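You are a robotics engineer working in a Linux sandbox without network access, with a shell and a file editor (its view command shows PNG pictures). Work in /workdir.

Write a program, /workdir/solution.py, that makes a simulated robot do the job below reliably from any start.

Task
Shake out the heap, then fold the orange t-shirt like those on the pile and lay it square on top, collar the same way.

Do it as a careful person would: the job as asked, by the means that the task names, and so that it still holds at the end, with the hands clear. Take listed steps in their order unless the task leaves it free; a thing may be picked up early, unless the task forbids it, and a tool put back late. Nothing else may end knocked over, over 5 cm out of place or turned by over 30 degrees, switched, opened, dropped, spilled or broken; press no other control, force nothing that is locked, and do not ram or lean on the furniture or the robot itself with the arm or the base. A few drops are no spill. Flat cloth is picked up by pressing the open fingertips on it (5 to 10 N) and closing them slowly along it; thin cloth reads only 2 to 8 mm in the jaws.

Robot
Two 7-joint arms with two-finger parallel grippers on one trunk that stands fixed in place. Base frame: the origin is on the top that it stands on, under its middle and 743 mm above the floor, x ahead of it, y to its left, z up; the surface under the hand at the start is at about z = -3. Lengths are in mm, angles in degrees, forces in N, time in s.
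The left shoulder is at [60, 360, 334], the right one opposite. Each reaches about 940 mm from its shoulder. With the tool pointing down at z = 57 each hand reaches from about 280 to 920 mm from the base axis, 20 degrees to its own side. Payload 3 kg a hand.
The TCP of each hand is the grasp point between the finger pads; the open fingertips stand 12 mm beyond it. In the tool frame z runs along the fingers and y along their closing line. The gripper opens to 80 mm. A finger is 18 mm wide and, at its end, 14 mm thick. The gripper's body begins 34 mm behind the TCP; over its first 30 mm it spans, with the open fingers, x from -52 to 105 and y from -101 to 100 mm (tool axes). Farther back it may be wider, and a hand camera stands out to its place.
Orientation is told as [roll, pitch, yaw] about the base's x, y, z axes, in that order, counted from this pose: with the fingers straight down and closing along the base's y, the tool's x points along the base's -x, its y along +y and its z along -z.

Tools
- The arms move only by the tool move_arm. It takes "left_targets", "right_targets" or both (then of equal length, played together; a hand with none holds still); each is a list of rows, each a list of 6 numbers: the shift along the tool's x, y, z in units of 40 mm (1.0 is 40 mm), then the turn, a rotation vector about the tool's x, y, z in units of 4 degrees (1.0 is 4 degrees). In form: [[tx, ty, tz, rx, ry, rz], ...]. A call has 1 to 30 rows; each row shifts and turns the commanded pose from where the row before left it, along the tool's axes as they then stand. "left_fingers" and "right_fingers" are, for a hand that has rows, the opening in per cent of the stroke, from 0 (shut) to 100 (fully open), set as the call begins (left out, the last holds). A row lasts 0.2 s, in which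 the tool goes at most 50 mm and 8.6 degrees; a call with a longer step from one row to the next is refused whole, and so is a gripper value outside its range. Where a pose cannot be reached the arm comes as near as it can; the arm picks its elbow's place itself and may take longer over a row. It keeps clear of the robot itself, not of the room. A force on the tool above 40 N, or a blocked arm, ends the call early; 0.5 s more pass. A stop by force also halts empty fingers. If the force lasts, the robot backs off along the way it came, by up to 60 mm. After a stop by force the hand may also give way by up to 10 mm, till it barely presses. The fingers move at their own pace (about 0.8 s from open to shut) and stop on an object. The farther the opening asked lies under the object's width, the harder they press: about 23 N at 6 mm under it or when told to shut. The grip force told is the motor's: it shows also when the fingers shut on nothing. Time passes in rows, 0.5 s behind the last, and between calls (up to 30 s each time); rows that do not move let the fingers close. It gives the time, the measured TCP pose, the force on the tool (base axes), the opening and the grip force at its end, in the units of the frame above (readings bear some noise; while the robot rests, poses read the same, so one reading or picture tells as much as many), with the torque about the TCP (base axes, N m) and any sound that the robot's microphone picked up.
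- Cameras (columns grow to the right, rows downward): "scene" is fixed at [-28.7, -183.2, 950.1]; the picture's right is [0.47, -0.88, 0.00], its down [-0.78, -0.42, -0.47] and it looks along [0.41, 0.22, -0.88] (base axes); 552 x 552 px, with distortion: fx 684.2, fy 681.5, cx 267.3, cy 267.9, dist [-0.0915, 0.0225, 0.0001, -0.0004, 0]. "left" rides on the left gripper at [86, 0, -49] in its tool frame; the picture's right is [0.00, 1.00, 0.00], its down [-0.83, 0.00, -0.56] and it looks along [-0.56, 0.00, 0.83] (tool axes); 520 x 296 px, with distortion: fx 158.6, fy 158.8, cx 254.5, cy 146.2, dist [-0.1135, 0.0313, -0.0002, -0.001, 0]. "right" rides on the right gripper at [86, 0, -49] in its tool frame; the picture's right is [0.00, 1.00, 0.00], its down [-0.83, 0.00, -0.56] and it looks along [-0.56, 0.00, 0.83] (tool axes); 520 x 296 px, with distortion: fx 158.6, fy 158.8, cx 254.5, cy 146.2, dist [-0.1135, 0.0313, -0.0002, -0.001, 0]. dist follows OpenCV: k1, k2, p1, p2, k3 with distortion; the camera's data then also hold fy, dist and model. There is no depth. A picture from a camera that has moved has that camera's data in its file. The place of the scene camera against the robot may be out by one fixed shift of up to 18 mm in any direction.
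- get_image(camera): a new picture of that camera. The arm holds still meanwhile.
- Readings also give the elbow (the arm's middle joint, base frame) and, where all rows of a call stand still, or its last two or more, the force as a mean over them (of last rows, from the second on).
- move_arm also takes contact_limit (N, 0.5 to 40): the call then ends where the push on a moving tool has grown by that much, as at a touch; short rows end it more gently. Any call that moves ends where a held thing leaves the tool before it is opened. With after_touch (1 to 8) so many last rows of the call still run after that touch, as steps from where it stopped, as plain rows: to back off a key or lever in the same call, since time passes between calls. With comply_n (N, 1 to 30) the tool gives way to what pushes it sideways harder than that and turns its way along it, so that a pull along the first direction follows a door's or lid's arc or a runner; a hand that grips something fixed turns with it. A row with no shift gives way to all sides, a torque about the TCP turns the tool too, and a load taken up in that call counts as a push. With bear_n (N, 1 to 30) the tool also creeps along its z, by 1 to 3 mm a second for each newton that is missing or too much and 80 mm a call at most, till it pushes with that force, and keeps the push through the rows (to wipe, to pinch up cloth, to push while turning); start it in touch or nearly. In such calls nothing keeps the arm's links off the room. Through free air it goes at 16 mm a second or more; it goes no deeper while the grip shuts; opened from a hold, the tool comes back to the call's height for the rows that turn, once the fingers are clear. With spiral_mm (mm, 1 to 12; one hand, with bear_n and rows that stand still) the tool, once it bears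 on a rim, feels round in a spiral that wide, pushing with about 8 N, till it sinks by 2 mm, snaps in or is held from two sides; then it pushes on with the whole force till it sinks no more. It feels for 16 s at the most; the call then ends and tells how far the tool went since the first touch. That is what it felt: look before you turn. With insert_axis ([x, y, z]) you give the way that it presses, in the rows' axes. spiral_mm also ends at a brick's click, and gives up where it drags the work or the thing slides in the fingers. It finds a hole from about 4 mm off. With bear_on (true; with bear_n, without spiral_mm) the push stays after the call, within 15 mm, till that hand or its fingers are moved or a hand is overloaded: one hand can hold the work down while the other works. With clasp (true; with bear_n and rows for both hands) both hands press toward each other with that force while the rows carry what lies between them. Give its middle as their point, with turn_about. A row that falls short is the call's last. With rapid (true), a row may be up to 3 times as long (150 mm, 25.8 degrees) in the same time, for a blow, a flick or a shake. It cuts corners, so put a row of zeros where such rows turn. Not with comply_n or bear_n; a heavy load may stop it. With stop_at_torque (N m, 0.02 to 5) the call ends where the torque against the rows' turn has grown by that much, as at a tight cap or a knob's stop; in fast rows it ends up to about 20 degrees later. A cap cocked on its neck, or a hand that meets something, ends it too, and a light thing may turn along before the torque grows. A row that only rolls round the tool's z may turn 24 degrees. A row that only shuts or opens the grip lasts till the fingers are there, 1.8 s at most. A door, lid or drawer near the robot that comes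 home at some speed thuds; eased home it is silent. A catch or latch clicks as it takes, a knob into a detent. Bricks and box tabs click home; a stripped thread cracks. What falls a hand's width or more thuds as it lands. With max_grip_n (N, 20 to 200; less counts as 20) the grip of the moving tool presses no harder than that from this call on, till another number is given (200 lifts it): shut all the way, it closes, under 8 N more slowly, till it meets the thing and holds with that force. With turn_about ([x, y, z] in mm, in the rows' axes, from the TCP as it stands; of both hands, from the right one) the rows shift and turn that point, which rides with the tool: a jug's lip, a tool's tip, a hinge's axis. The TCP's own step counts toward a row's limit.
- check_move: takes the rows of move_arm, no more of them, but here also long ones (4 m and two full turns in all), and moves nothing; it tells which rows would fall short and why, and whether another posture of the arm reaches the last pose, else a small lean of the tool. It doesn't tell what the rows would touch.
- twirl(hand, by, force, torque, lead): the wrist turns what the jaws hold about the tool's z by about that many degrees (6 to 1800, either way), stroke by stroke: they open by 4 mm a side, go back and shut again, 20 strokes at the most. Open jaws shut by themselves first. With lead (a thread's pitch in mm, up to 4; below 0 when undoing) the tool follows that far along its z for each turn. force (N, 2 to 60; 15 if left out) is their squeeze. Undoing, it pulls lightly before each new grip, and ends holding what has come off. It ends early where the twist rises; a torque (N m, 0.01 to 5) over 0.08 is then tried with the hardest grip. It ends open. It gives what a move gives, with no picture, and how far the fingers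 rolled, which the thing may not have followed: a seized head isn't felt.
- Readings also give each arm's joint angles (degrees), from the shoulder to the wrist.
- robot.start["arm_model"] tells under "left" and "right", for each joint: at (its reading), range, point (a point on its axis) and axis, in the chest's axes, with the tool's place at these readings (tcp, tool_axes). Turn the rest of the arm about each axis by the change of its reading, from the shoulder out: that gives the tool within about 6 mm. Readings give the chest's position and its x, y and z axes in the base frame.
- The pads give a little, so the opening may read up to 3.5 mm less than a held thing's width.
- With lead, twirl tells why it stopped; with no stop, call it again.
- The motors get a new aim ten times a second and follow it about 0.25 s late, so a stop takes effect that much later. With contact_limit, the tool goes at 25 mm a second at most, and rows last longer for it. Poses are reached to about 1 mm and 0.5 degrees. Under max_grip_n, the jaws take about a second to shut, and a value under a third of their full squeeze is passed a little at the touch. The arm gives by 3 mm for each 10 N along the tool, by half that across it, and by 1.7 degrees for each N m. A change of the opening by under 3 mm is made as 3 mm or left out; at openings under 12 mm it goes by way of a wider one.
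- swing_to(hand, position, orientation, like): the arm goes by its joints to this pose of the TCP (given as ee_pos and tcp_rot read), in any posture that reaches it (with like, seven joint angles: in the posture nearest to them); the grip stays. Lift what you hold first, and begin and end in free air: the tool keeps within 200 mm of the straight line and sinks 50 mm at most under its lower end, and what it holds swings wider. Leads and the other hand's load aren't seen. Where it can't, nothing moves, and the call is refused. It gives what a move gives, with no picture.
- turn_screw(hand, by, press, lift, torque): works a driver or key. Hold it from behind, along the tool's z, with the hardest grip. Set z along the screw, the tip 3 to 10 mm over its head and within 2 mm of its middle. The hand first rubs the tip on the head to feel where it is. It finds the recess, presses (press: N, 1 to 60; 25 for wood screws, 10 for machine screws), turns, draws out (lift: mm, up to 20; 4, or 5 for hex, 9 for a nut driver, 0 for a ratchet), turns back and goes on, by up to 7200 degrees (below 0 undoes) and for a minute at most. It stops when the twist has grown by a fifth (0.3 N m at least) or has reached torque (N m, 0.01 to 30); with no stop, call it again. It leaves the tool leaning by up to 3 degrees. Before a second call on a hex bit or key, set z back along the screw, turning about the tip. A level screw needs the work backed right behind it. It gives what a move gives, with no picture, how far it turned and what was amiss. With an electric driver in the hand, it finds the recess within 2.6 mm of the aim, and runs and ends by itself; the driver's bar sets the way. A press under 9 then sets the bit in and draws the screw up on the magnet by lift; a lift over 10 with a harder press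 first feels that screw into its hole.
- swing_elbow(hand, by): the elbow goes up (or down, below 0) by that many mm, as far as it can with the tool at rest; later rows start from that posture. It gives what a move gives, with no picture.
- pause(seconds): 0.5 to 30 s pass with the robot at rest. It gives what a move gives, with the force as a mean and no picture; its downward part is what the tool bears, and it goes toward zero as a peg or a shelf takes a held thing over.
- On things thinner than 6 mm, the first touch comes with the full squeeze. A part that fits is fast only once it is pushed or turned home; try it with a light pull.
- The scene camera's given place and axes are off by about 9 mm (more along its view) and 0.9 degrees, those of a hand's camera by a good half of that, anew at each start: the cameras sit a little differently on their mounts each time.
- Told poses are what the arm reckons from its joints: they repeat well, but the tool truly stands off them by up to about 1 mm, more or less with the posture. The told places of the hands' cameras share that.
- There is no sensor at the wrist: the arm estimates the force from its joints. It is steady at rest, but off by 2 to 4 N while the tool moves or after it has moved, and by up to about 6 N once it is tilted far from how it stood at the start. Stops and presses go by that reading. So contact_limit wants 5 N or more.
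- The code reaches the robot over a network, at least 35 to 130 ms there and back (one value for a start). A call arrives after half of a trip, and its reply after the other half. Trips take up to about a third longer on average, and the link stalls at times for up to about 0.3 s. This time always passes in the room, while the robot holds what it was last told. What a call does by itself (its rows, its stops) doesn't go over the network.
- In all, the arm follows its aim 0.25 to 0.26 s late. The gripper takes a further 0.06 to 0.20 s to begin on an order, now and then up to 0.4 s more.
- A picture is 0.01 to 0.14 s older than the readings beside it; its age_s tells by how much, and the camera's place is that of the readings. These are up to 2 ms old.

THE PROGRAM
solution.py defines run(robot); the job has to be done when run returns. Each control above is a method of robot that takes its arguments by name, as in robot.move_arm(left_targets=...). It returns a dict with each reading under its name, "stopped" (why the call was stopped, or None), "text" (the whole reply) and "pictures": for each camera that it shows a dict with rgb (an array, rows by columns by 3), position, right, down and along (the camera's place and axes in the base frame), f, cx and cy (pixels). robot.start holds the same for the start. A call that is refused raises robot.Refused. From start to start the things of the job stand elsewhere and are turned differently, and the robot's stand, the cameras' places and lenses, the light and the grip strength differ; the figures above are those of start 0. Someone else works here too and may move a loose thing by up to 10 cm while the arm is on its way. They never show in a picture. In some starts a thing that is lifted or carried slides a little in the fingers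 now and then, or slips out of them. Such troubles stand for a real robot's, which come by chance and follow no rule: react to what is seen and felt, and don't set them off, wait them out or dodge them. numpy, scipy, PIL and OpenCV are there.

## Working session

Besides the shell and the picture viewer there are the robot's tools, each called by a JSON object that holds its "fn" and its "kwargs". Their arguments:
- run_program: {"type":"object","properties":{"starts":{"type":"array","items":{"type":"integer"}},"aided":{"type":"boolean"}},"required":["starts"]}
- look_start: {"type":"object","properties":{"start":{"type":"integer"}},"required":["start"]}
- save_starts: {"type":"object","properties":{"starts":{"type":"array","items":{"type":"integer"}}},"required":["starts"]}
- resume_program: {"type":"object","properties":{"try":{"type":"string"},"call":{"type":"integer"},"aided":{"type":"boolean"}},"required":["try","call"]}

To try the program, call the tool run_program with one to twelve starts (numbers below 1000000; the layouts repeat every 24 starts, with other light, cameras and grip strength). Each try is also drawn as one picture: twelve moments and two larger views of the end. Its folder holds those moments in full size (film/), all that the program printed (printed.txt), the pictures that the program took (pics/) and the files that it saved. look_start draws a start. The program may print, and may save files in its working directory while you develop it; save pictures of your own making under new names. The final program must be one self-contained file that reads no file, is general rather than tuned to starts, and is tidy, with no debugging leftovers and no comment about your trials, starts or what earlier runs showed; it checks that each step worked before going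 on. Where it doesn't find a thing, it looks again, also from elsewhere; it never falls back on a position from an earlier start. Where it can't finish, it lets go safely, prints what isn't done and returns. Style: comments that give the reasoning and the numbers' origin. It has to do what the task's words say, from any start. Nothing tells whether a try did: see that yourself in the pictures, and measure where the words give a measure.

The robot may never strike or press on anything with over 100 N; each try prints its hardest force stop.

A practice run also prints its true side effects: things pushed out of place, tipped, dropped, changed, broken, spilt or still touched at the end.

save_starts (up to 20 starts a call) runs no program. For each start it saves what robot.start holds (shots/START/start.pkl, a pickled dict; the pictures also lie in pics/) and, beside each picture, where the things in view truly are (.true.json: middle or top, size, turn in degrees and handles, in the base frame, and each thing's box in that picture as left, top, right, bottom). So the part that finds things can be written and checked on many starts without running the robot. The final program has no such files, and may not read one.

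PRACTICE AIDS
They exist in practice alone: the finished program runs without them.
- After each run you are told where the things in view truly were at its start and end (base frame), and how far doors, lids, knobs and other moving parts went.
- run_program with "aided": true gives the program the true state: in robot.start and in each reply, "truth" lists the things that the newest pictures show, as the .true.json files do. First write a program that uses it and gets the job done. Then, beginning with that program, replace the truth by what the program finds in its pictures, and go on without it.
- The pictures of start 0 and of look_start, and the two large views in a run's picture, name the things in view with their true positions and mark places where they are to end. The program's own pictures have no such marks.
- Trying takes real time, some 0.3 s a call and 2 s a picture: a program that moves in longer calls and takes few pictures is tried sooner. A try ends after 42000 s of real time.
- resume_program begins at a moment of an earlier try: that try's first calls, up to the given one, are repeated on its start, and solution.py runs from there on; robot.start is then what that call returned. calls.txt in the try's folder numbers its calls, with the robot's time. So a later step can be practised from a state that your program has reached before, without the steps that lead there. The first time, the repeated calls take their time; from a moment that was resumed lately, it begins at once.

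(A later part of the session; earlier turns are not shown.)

View /workdir/view/a.jpg

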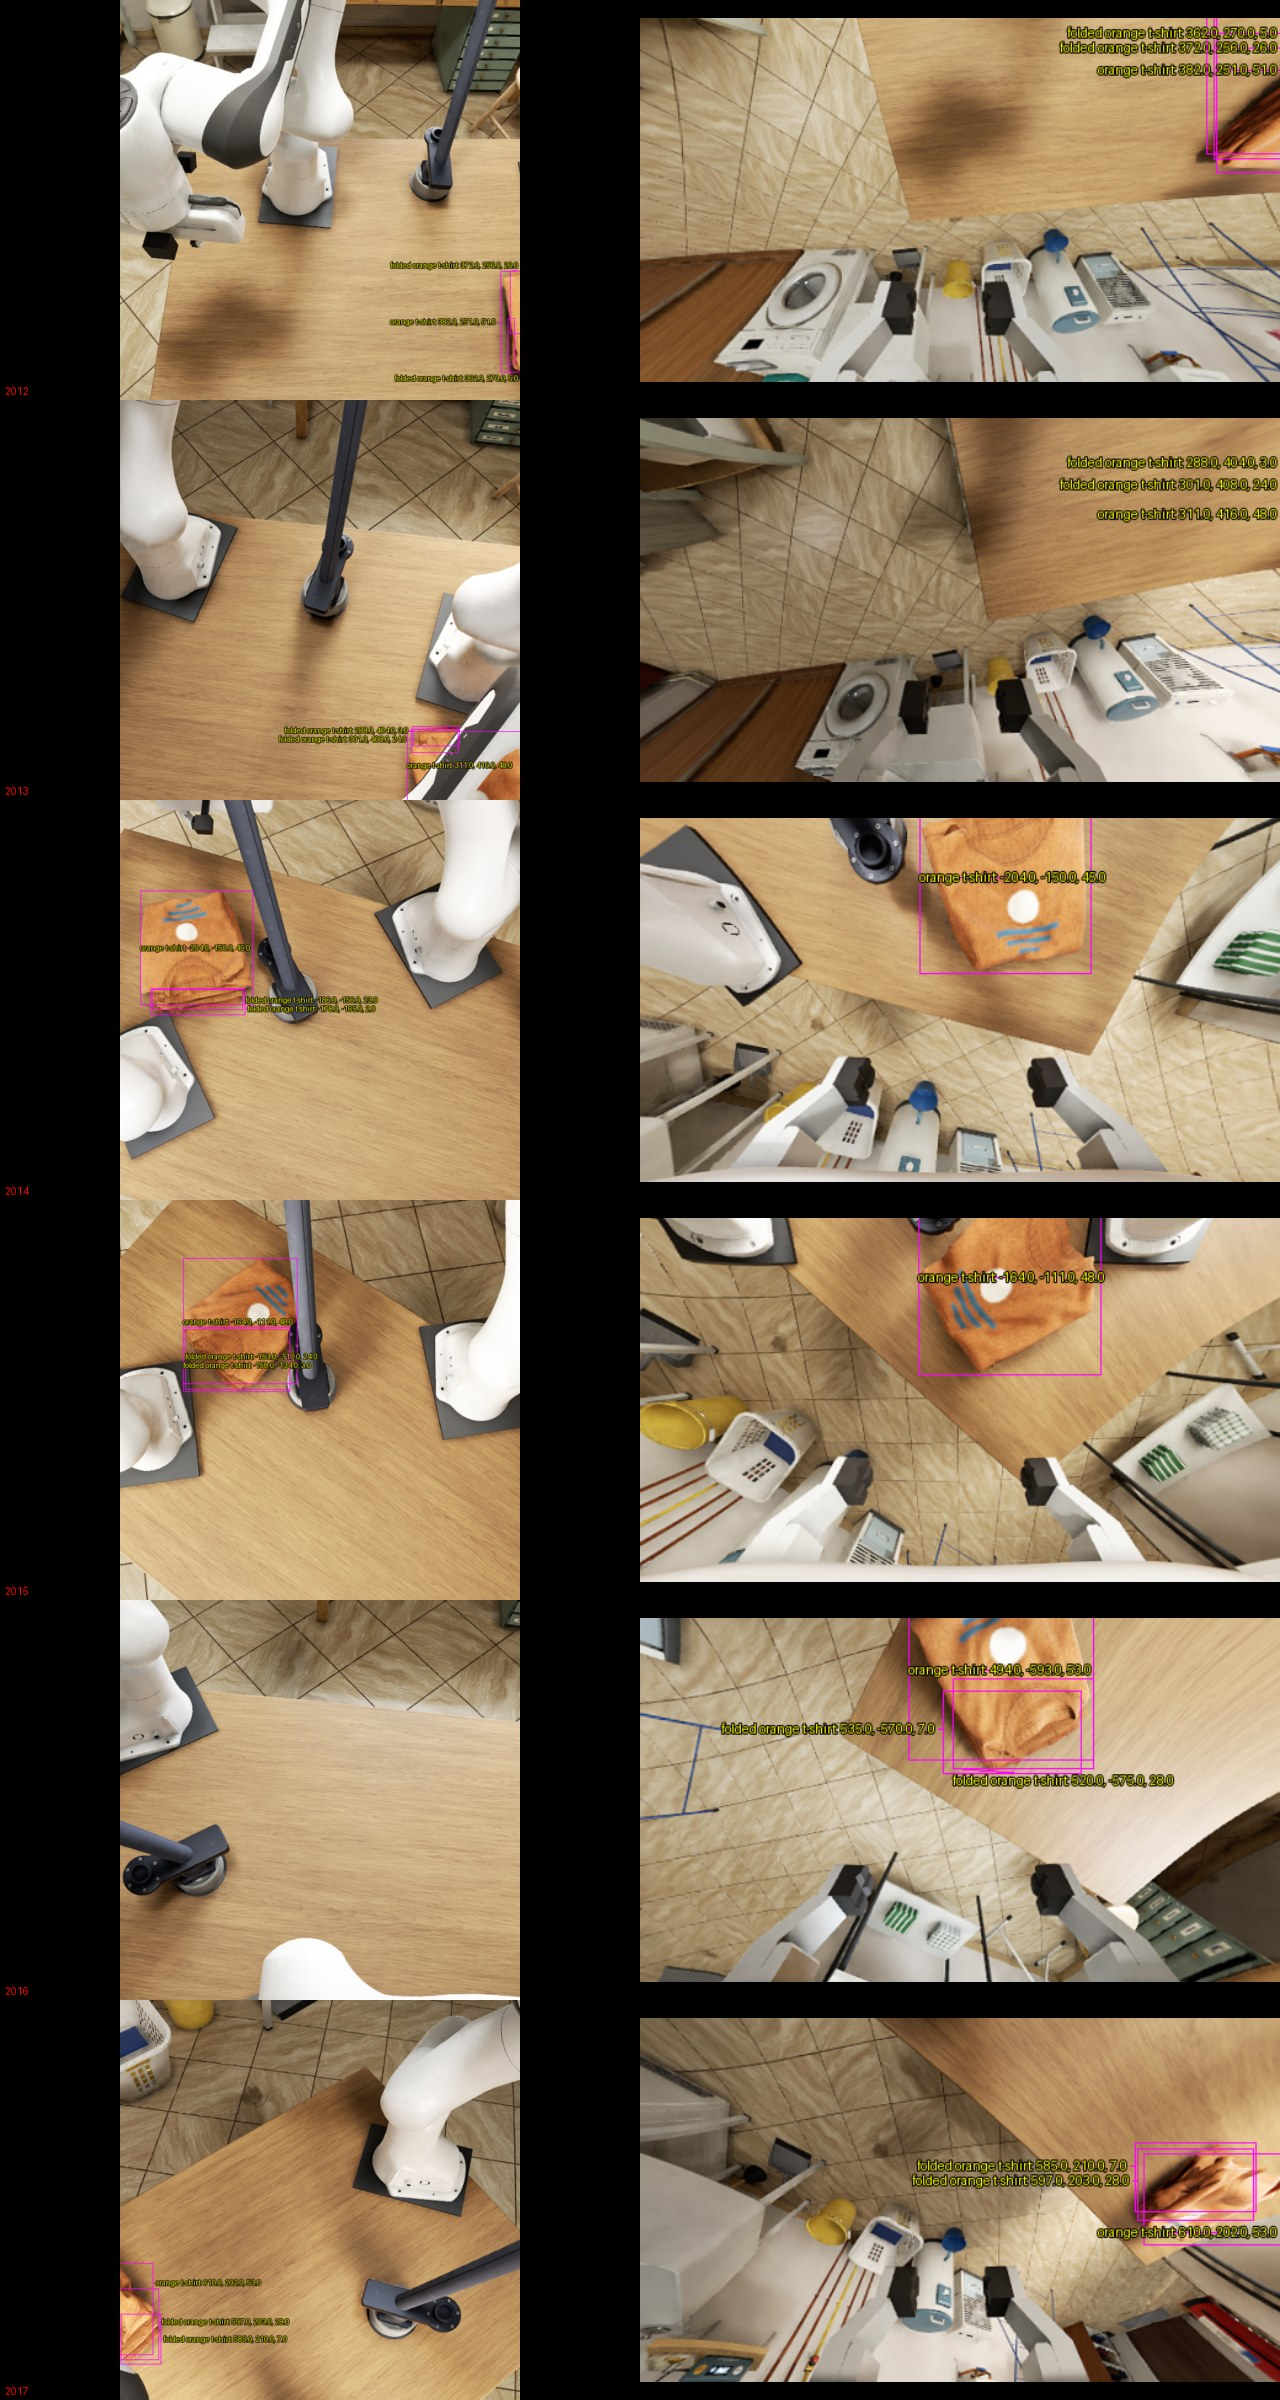

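```bash
cd /workdir && cat dev/t37.py; grep -n "def loadlook" -A12 dev/show.py; ls runs/050_start2013/pics | sort -n | head -16 | tr '\n' ' '; cat runs/050_start2013/pics/$(ls runs/050_start2013/pics | sort -n | grep json | tail -1) | tr -d ' \n'; echo; grep -n "^def \|^class \|    def " src/30_vision.py src/35_shirt.py | cut -d: -f3- | tr '\n' ';' | cut -c1-2200
```

```text
import sys,time; sys.path.insert(0,'/workdir/dev')
from show import *
from multiprocessing import Pool
size=int(os.environ.get('S',200))
def one(a):
    s,k=a.split(':'); al=sorted(glob.glob(f"runs/{sys.argv[1]}_start{s}/look*.pkl"),key=lambda f:int(f.split("look")[-1][:-4])); f=al[int(k)-(int(k)>0)]
    d=loadlook(f); V=d['V']; P=d['pile']; t=d['truth'].get('shirt'); q=np.array(t['corners'])[:,:2] if t else np.array([np.mean([v.position[:2] for v in V],0)])
    c=find_packet(V,d['table'],d['z'],P,q.mean(0))[0]
    g=Grid(P.to_local(q.mean(0))*(.6 if norm(q.mean(0)-P.origin)<250 else 1),180,360/size); xy=P.to_base(g.xy); h=c.grid.sample(DBG['height'],xy)
    hm=cv2.applyColorMap(np.uint8(np.clip(h/100,0,1)*255),cv2.COLORMAP_TURBO); hm[c.grid.sample(DBG['cloth']*1.,xy)<.5]//=4
    ms=[rgbmap(v,xy,h+DBG['bias']+d['z']) for v in V]; w=np.array([np.exp(-norm(xy-v.position[:2])/25)*np.isfinite(m[...,0]) for v,m in zip(V,ms)])[...,None]
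    im=np.ascontiguousarray(np.uint8((np.nan_to_num(ms)*w).sum(0)/(w.sum(0)+1e-12))[...,::-1])
    px=lambda p:np.int32(g.index(P.to_local(p))[:,::-1]*16)
    for m in (hm,im):
        cv2.polylines(m,[px(P.to_base(box(-122,122,-107,107)))],True,(90,90,90),1,cv2.LINE_AA,4)
        for p in px(q): cv2.circle(m,tuple((p//16).tolist()),2,(255,0,255),-1)
    cv2.polylines(hm,[px(c.edge)],True,(255,255,255),1,cv2.LINE_AA,4)
    return np.vstack([im[::-1,::-1],hm[::-1,::-1]][:int(os.environ.get("N",2))]),s+':'+f[-6:-4]
r=Pool(2).map(one,sys.argv[2:])
n=int(os.environ.get('C',7)); ims=[np.ascontiguousarray(x[0]) for x in r]
for im,x in zip(ims,r): cv2.putText(im,x[1],(3,12),0,.4,(255,255,255),1)
while len(ims)%n and len(ims)>n: ims.append(ims[0]*0)
cv2.imwrite('view/a.jpg',np.vstack([np.hstack(ims[i:i+n]) for i in range(0,len(ims),n)]),[1,90])
5:def loadlook(f):
6-    d=pickle.load(open(f,'rb')); V=[]
7-    for p,c in d['views']:
8-        cam=HandCamera.__new__(HandCamera); cam.__dict__.update(c); V.append(View(p,cam))
9-    d['V']=V; d['table']=Frame(*d['table']); d['pile']=Frame(*d['pile']); return d
10-def rgbmap(v,xy,z):
11-    o=[]
12-    for k in range(3):
13-        l=np.float32(v.picture['rgb'][...,k]); l[v.camera.blind]=np.nan; v.layers['t']=l; o.append(v.on_plane('t',xy,z))
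14-    return np.stack(o,-1)
15-def topdown(d,g,z=None):
16-    V=sorted(d['V'],key=lambda v:norm(v.position[:2]-g.xy.mean((0,1))))
17-    im=None
000_left.json 000_left.png 000_right.json 000_right.png 000_scene.json 000_scene.png 004_left.json 004_left.png 005_right.json 005_right.png 010_left.json 010_left.png 011_right.json 011_right.png 016_left.json 016_left.png {"position":[388.2,312.7,313.2],"right":[0.0009,1.0,0.0024],"down":[0.9544,-0.0016,0.2987],"along":[0.2987,0.002,-0.9544],"f":158.6,"cx":254.5,"cy":146.2,"fy":158.8,"dist":[-0.1135,0.0313,-0.0002,-0.001,0],"model":"radial","age_s":0.017}
def smoothed(picture):;def undistort(picture, pixels):;class HandCamera:;    def __init__(self, pictures):;    def _fingertip(colour, column, row, zoom=4):;class View:;    def __init__(self, picture, camera):;    def learn_wood(self, xy, z, bare):;    def on_plane(self, layer, xy, z):;def fused(views, xy, z):;def mean_seen(maps, unseen=0.0):;def best_match(grid, values, pattern, reach, angles):;def depth_in_box(local, size):;def find_table(views):;    def edges(local):;def ink(local):;def print_pattern(local):;def find_print(views, z, guess, reach=110):;    def orange(xy):;    def unlike(place, blur):;def find_pile(views, table, table_z):;    def pile(local):;class Shape:;    def __init__(self, outline):;    def depth(self, local):;    def fit(self, cloth, guess):;        def misses(place):;    def flaw(self, cloth, frame):;class Cloth:;    def __init__(self, grid, mask, orange, on_table, height=None, creased=None):;    def lack(self, points):;    def corner(self, near, outward):;    def edge_from(self, frame, start, toward):;    def cut_off(self):;    def ends(self):;    def tips(self):;    def shows_print(self):;class Lie:;    def __init__(self, numbers):;    def past_fold(self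, local):;    def place(self, local):;    def overlap(self, local):;    def misses(self, cloth):;    def misfit(self, cloth):;def radii(points, centre):;def folded_shapes():;def fit_lie(cloth):;def find_cloth(views, table, table_z, pile):;    def patch(level):;
```

```bash
cd /workdir && cat src/[0-9]*.py > dev/sol.py && cmp solution.py /tmp/solution050.py && cat > dev/relook.py <<'E'
# relook.py RUN : rebuild look*.pkl from the pictures of a hook-free run; the pile is the true one (dev/piles.py)
import sys,json; sys.path.insert(0,'/workdir/dev')
from show import *
from piles import PILES
from multiprocessing import Pool
def one(s):
    D=f'runs/{sys.argv[1]}_start{s}'; pics=[]
    for f in sorted(glob.glob(D+'/pics/*.json'),key=lambda f:int(f.split('/')[-1].split('_')[0])):
        n,h=f.split('/')[-1][:-5].split('_')
        if int(n)==0 or h not in HANDS: continue
        p=json.load(open(f)); p['rgb']=cv2.imread(f[:-4]+'png')[...,::-1].copy(); pics.append((int(n),h,p))
    cams={h:HandCamera([p for _,k,p in pics[:6] if k==h]) for h in HANDS}
    table=find_table([View(p,cams[h]) for _,h,p in pics[:6]])
    x,y,z,t=PILES[s]; groups=[]
    for n,h,p in pics[6:]:
        Z=p['position'][2]; kind='scan' if min(abs(Z-272),abs(Z-312))<6 and abs(p['along'][2]+.954)<.012 else 'look' if abs(Z-505.5)<4 else 'other'
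        g=groups[-1] if groups else None
        if g and g[0]==kind and n-g[1][-1][0]<=(2 if kind=='scan' else 1) and len(g[1])<9: g[1].append((n,h,p))
        else: groups.append((kind,[(n,h,p)]))
    times={int(l.split()[0]):float(l.split()[1]) for l in open(D+'/calls.txt') if l.split()[0].isdigit()}
    k=0; out=''
    for kind,g in groups:
        out+=kind[0]
        if kind=='other': continue
        k+=1
        pickle.dump(dict(views=[(p,vars(cams[h])) for _,h,p in g],cams={h:vars(c) for h,c in cams.items()},table=(table.origin,table.angle),pile=((x,y),t+90),z=z-31.,truth={},kind=kind,call=g[0][0],t=times.get(g[0][0])),open(f'{D}/look{k:02d}.pkl','wb'))
    return f'{s} {out}'
print('\n'.join(Pool(2).map(one,[int(s) for s in sys.argv[2:]])))
E
cat > dev/piles.py <<'E'
PILES={2012:(372,256,26,84),2013:(301,408,24,116),2014:(-186,-156,23,-104),2015:(-153,-117,24,-142),2016:(520,-575,28,-57),2017:(597,203,28,65),2018:(445,353,23,122),2019:(677,173,26,50),2020:(592,191,22,18),2021:(-212,-65,29,-128),2022:(583,147,27,60),2023:(551,296,22,67)}
ENDS={2012:((382,251),(270,248)),2013:((311,416),(219,356)),2014:((-204,-150),(-108,-183)),2015:((-164,-111),(-87,-198)),2016:((494,-593),(593,-534)),2017:((610,202),(513,269)),2018:((448,355),(359,286)),2019:((683,165),(612,245)),2020:((593,186),(572,301)),2021:((-231,-48),(-149,-128)),2022:((596,140),(499,198))}
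E
export OMP_NUM_THREADS=1 OPENBLAS_NUM_THREADS=1; timeout 560 python3 dev/relook.py 050 $(seq 2012 2023)
```

```text
2012 olllllllllllllllllllllllslllllllllllllllllllllllllsoossslllllllllllllsosoosssslllllllllllllllllsosoos
2013 olllllllllllllllsossooss
2014 ollllllllllllllsooss
2015 ollllllllssllllllllllllsoosssslllllllllllllssllloooolllllllllslllllllllllllllllllsooss
2016 ollllllllllllllsososssssllllllllllllllsslllllllllllllllsosossslllllllllllllsosos
2017 ollllllllllllllssooss
2018 ollllllllllllssooss
2019 ollllllllllllllllllsossoos
2020 ollllllllllssllllllllllsoos
2021 olllllllllllsoosss
2022 ollllllllllllllllllllssosoos
2023 olllllllllllllllllllllllllllllllsslllllllllllllllssslllllllllllllsslllllllllllllllllllllsslllllllllllllllllsllllllllllllllllllllllllllllllll
```

```bash
cd /workdir; export OMP_NUM_THREADS=1 OPENBLAS_NUM_THREADS=1; cat > dev/t67.py <<'E'
import sys; sys.path.insert(0,'/workdir/dev')
from show import *
from piles import *
from multiprocessing import Pool
np.set_printoptions(precision=0,suppress=True,linewidth=200)
def one(s):
    f=sorted(glob.glob(f"runs/{sys.argv[1]}_start{s}/look*.pkl"),key=lambda f:int(f.split("look")[-1][:-4]))[-1]
    d=loadlook(f); V,P=d['V'],d['pile']
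    c=find_packet(V,d['table'],d['z'],P,P.origin)[0]
    fr=find_print(V,d['z']+np.median(c.height[c.mask]),Frame(c.middle,P.angle),40); p=packet_frame(c,(fr or P).angle)
    e=P.to_local(c.edge); x=faults(c,p,fr,PILE_HEIGHT)
    return f"{s} size {np.ptp(p.to_local(c.edge),axis=0)} edges-pile {np.r_[e.max(0),-e.min(0)]-np.tile(np.divide(PILE_SIZE,2),2)} turn {wrap(p.angle-P.angle):.0f} corner {misplacement(p,P):.0f} excess {np.array(list(x.values()))} true middle,neck {P.to_local(np.array(ENDS[s])).ravel()}"
print(PILE_SIZE); print('\n'.join(Pool(2).map(one,[int(s) for s in sys.argv[2:]])))
E
python3 dev/t67.py 050 $(seq 2012 2022); S=330 N=1 C=4 python3 dev/t37.py 050 $(for s in $(seq 2012 2022); do echo $s:-1; done)
```

```text
(244, 215)
2012 size [233. 209.] edges-pile [ -8.   2.  -4. -10.] turn -2 corner 9 excess [-12.  -6. -12.  -8. -17.] true middle,neck [-10.   4. 101.  19.]
2013 size [240. 222.] edges-pile [-9.  9.  6. -0.] turn 3 corner 11 excess [-16. -10. -10.  -5. -16.] true middle,neck [-12.  -3.  96.  11.]
2014 size [244. 233.] edges-pile [-13.   2.  13.  15.] turn -4 corner 12 excess [ -5.  -5.  -8.  -7. -13.] true middle,neck [-19.   1.  82.  -7.]
2015 size [242. 212.] edges-pile [-10.  -8.   8.   5.] turn -3 corner 10 excess [-20. -10. -12.  -7.  14.] true middle,neck [-12.  -5. 104.   2.]
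2016 size [247. 201.] edges-pile [-13. -11.  18.  -2.] turn -2 corner 15 excess [ -9. -11.  -8.  -7. -14.] true middle,neck [-32.  -1.  84.  -5.]
2017 size [234. 222.] edges-pile [-11.   3.  -2.   6.] turn 5 corner 20 excess [-13.  -2.  -6.  -5.  -1.] true middle,neck [-12.  -5. 104. -24.]
2018 size [243. 226.] edges-pile [-4. 10.  4.  0.] turn 3 corner 12 excess [-12.  -1. -12.  -5. -24.] true middle,neck [ -4.  -0. 108.  11.]
2019 size [233. 203.] edges-pile [-15.  -4.   3.  -7.] turn 0 corner 1 excess [-11.  -9.  -6.  -8.  -8.] true middle,neck [-10.   2.  96. -13.]
2020 size [232. 205.] edges-pile [ -8. -10.  -3.  -3.] turn 1 corner 6 excess [-11.  -5. -12.  -8.  -7.] true middle,neck [ -5.   1. 111. -15.]
2021 size [242. 202.] edges-pile [-5. -8.  4. -5.] turn -3 corner 9 excess [-10.  -8.  -8.  -8.  -4.] true middle,neck [-25.   2.  88. -11.]
2022 size [231. 206.] edges-pile [-13.  -7.   0.  -2.] turn -0 corner 4 excess [-10. -12. -12.  -7. -12.] true middle,neck [-15.  -0.  98.  -2.]
```

View /workdir/view/a.jpg

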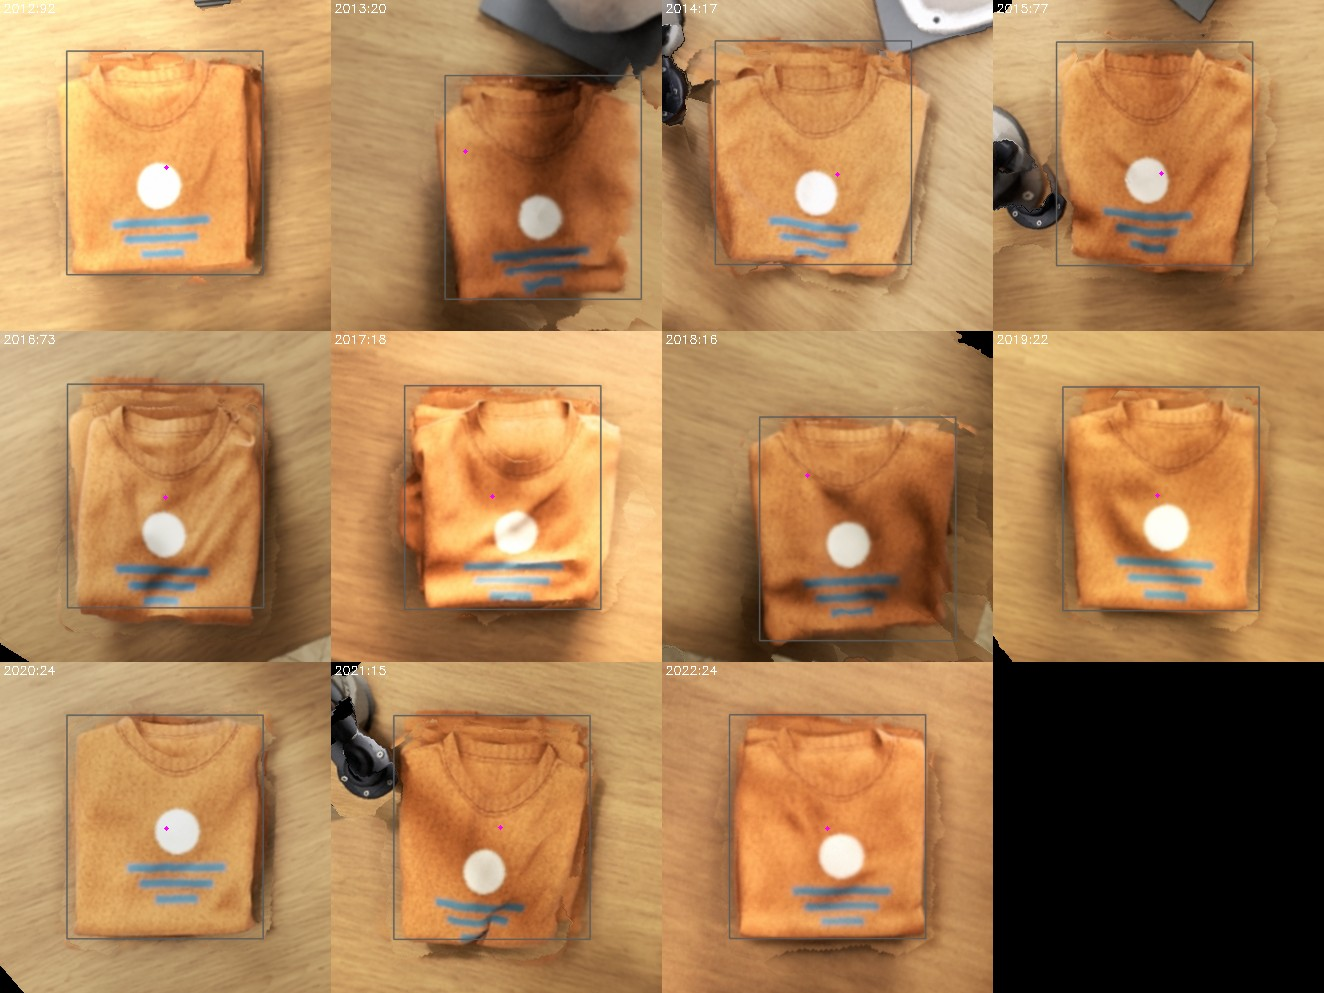

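```bash
cd /workdir && export OMP_NUM_THREADS=1 OPENBLAS_NUM_THREADS=1; S=300 N=2 C=5 python3 dev/t37.py 050 2017:-3 2017:-2 2017:-1 2016:-1 2021:-1
```

```text
(no output)
```

View /workdir/view/a.jpg

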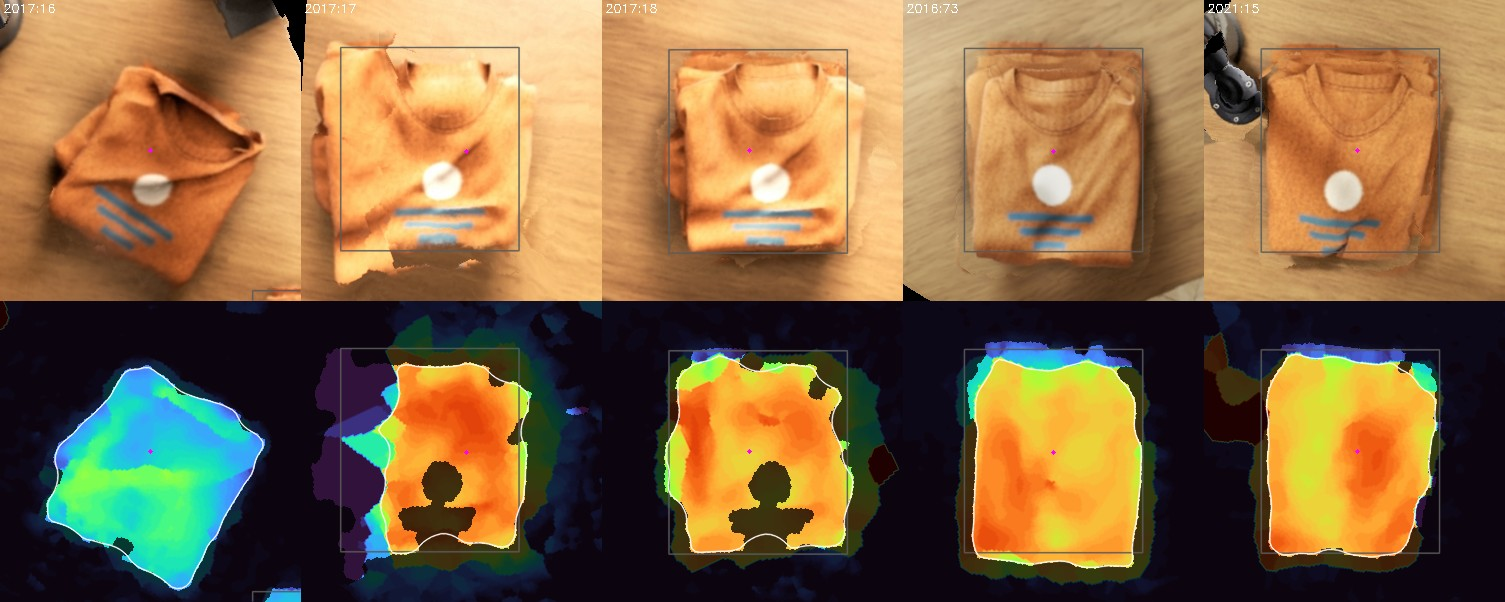

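```bash
cd /workdir; export OMP_NUM_THREADS=1 OPENBLAS_NUM_THREADS=1; cat > dev/t68.py <<'E'
# t68.py RUN start:a-b ... : a row of top-down maps for each range of looks
import sys; sys.path.insert(0,'/workdir/dev')
from show import *
from multiprocessing import Pool
size=int(os.environ.get('S',170)); C=int(os.environ.get('C',9))
def one(a):
    s,k=a; cache=f'/tmp/t68_{sys.argv[1]}_{s}_{k}.png'
    if not os.path.exists(cache):
        d=loadlook(f"runs/{sys.argv[1]}_start{s}/look{k:02d}.pkl"); V,P=d['V'],d['pile']
        try:
            if len(V)>3 and V[0].position[2]<400:
                c=find_packet(V,d['table'],d['z'],P,np.mean([v.position[:2] for v in V],0))[0]
                on=norm(c.middle-P.origin)<150
                g=Grid((0,0),190,380/340); F=Frame(c.middle,P.angle if on else 0); xy=F.to_base(g.xy); h=c.grid.sample(DBG['height'],xy)
                ms=[rgbmap(v,xy,h+DBG['bias']+d['z']) for v in V]; w=np.array([np.exp(-norm(xy-v.position[:2])/25)*np.isfinite(m[...,0]) for v,m in zip(V,ms)])[...,None]
            else:
                c=find_cloth(V,d['table'],d['z'],P); F=Frame(c.middle,0); g=Grid((0,0),350,700/340); xy=F.to_base(g.xy)
                ms=[rgbmap(v,xy,d['z']+8) for v in V]; w=np.array([np.exp(-norm(xy-v.position[:2])/25)*np.isfinite(m[...,0]) for v,m in zip(V,ms)])[...,None]
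            im=np.ascontiguousarray(np.uint8((np.nan_to_num(ms)*w).sum(0)/(w.sum(0)+1e-30))[...,::-1])
            cv2.polylines(im,[np.int32(g.index(F.to_local(P.to_base(box(-122,122,-107,107))))[:,::-1]*16)],True,(90,90,90),1,cv2.LINE_AA,4)
            im=im[::-1,::-1]
        except Exception as e: print(a,repr(e)); im=np.zeros((340,340,3),np.uint8)
        cv2.imwrite(cache,im)
    im=cv2.resize(cv2.imread(cache),(size,size),interpolation=cv2.INTER_AREA); cv2.putText(im,f'{s}:{k}',(3,12),0,.4,(0,0,0),1); return im
rows=[]
for a in sys.argv[2:]:
    s,r=a.split(':'); ks=[k for q in r.split(',') for k in range(int(q.split('-')[0]),int(q.split('-')[-1])+1)]
    rows+=[[(s,k) for k in ks[i:i+C]] for i in range(0,len(ks),C)]
ims=iter(Pool(2).map(one,sum(rows,[])))
cv2.imwrite('view/a.jpg',np.vstack([np.hstack([next(ims) for _ in r]+[np.zeros((size,size,3),np.uint8)]*(C-len(r))) for r in rows]),[1,88])
E
python3 dev/t68.py 050 2023:25-33 2023:43-51 2023:58-66 2023:81-89 2023:99-107 2017:10-18
```

```text
('2023', 107) TypeError("'NoneType' object is not subscriptable")
('2017', 17) AttributeError("'NoneType' object has no attribute 'middle'")
```

View /workdir/view/a.jpg

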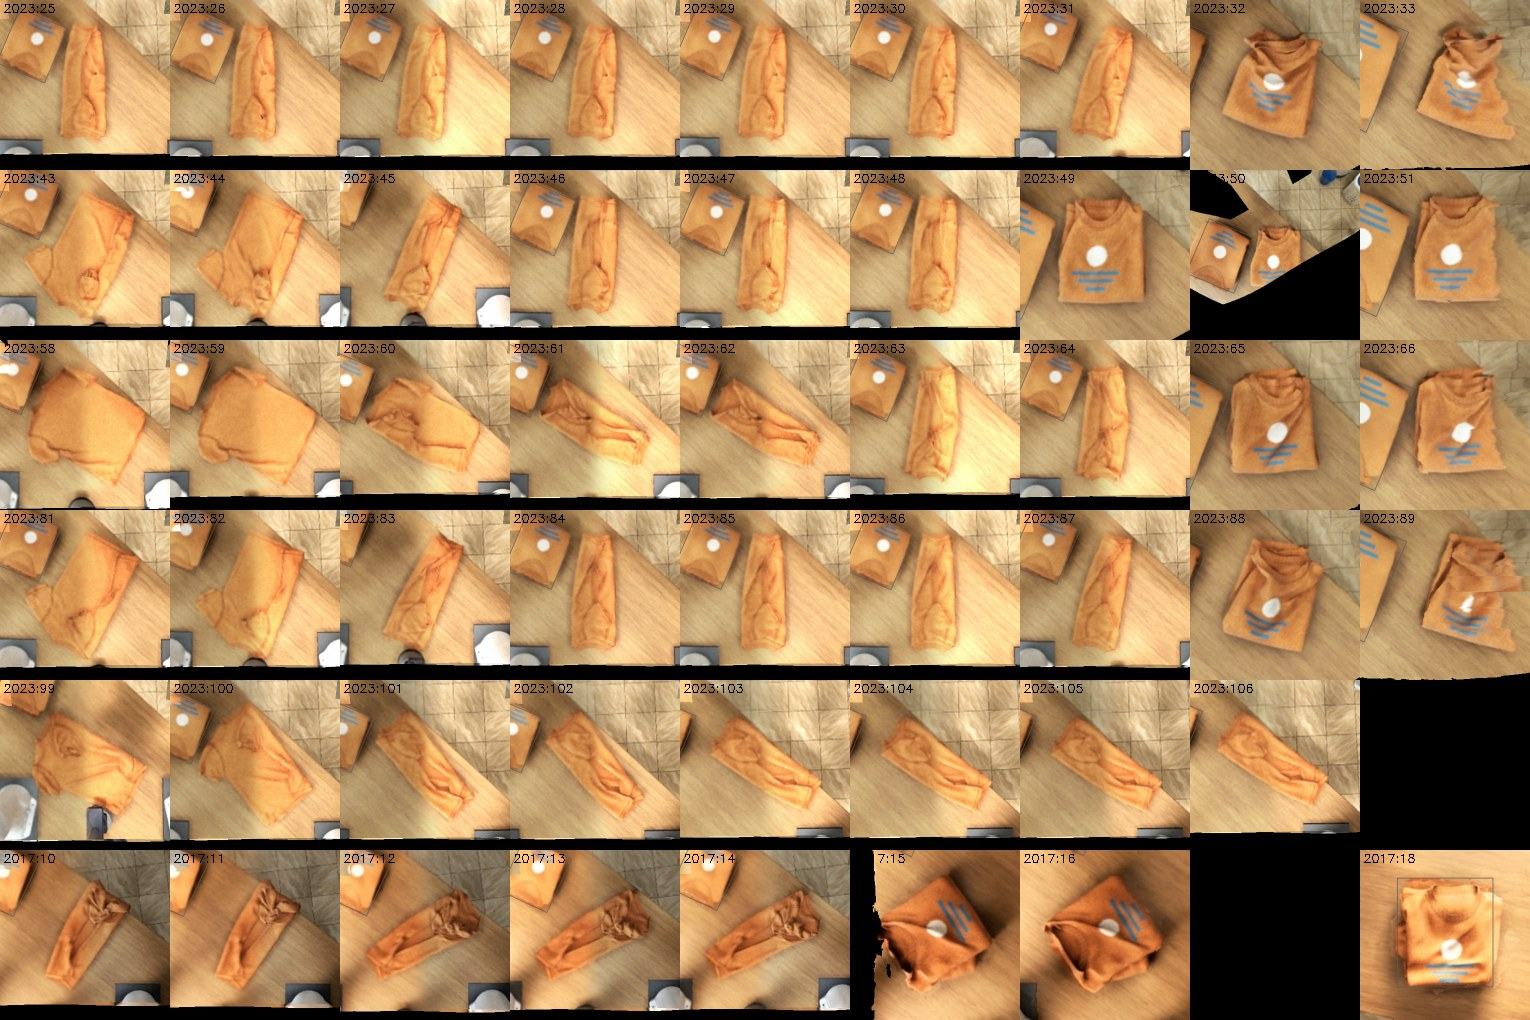

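```bash
cd /workdir && export OMP_NUM_THREADS=1 OPENBLAS_NUM_THREADS=1; python3 dev/t68.py 050 2012:17-25 2012:46-54 2012:64-72 2015:1-8 2015:18-26 2015:33-40 2015:44-52 2020:2-10
```

```text
('2012', 53) TypeError("'NoneType' object is not subscriptable")
('2012', 24) TypeError("'NoneType' object is not subscriptable")
('2012', 72) TypeError("'NoneType' object is not subscriptable")
('2015', 45) AttributeError("'NoneType' object has no attribute 'middle'")
```

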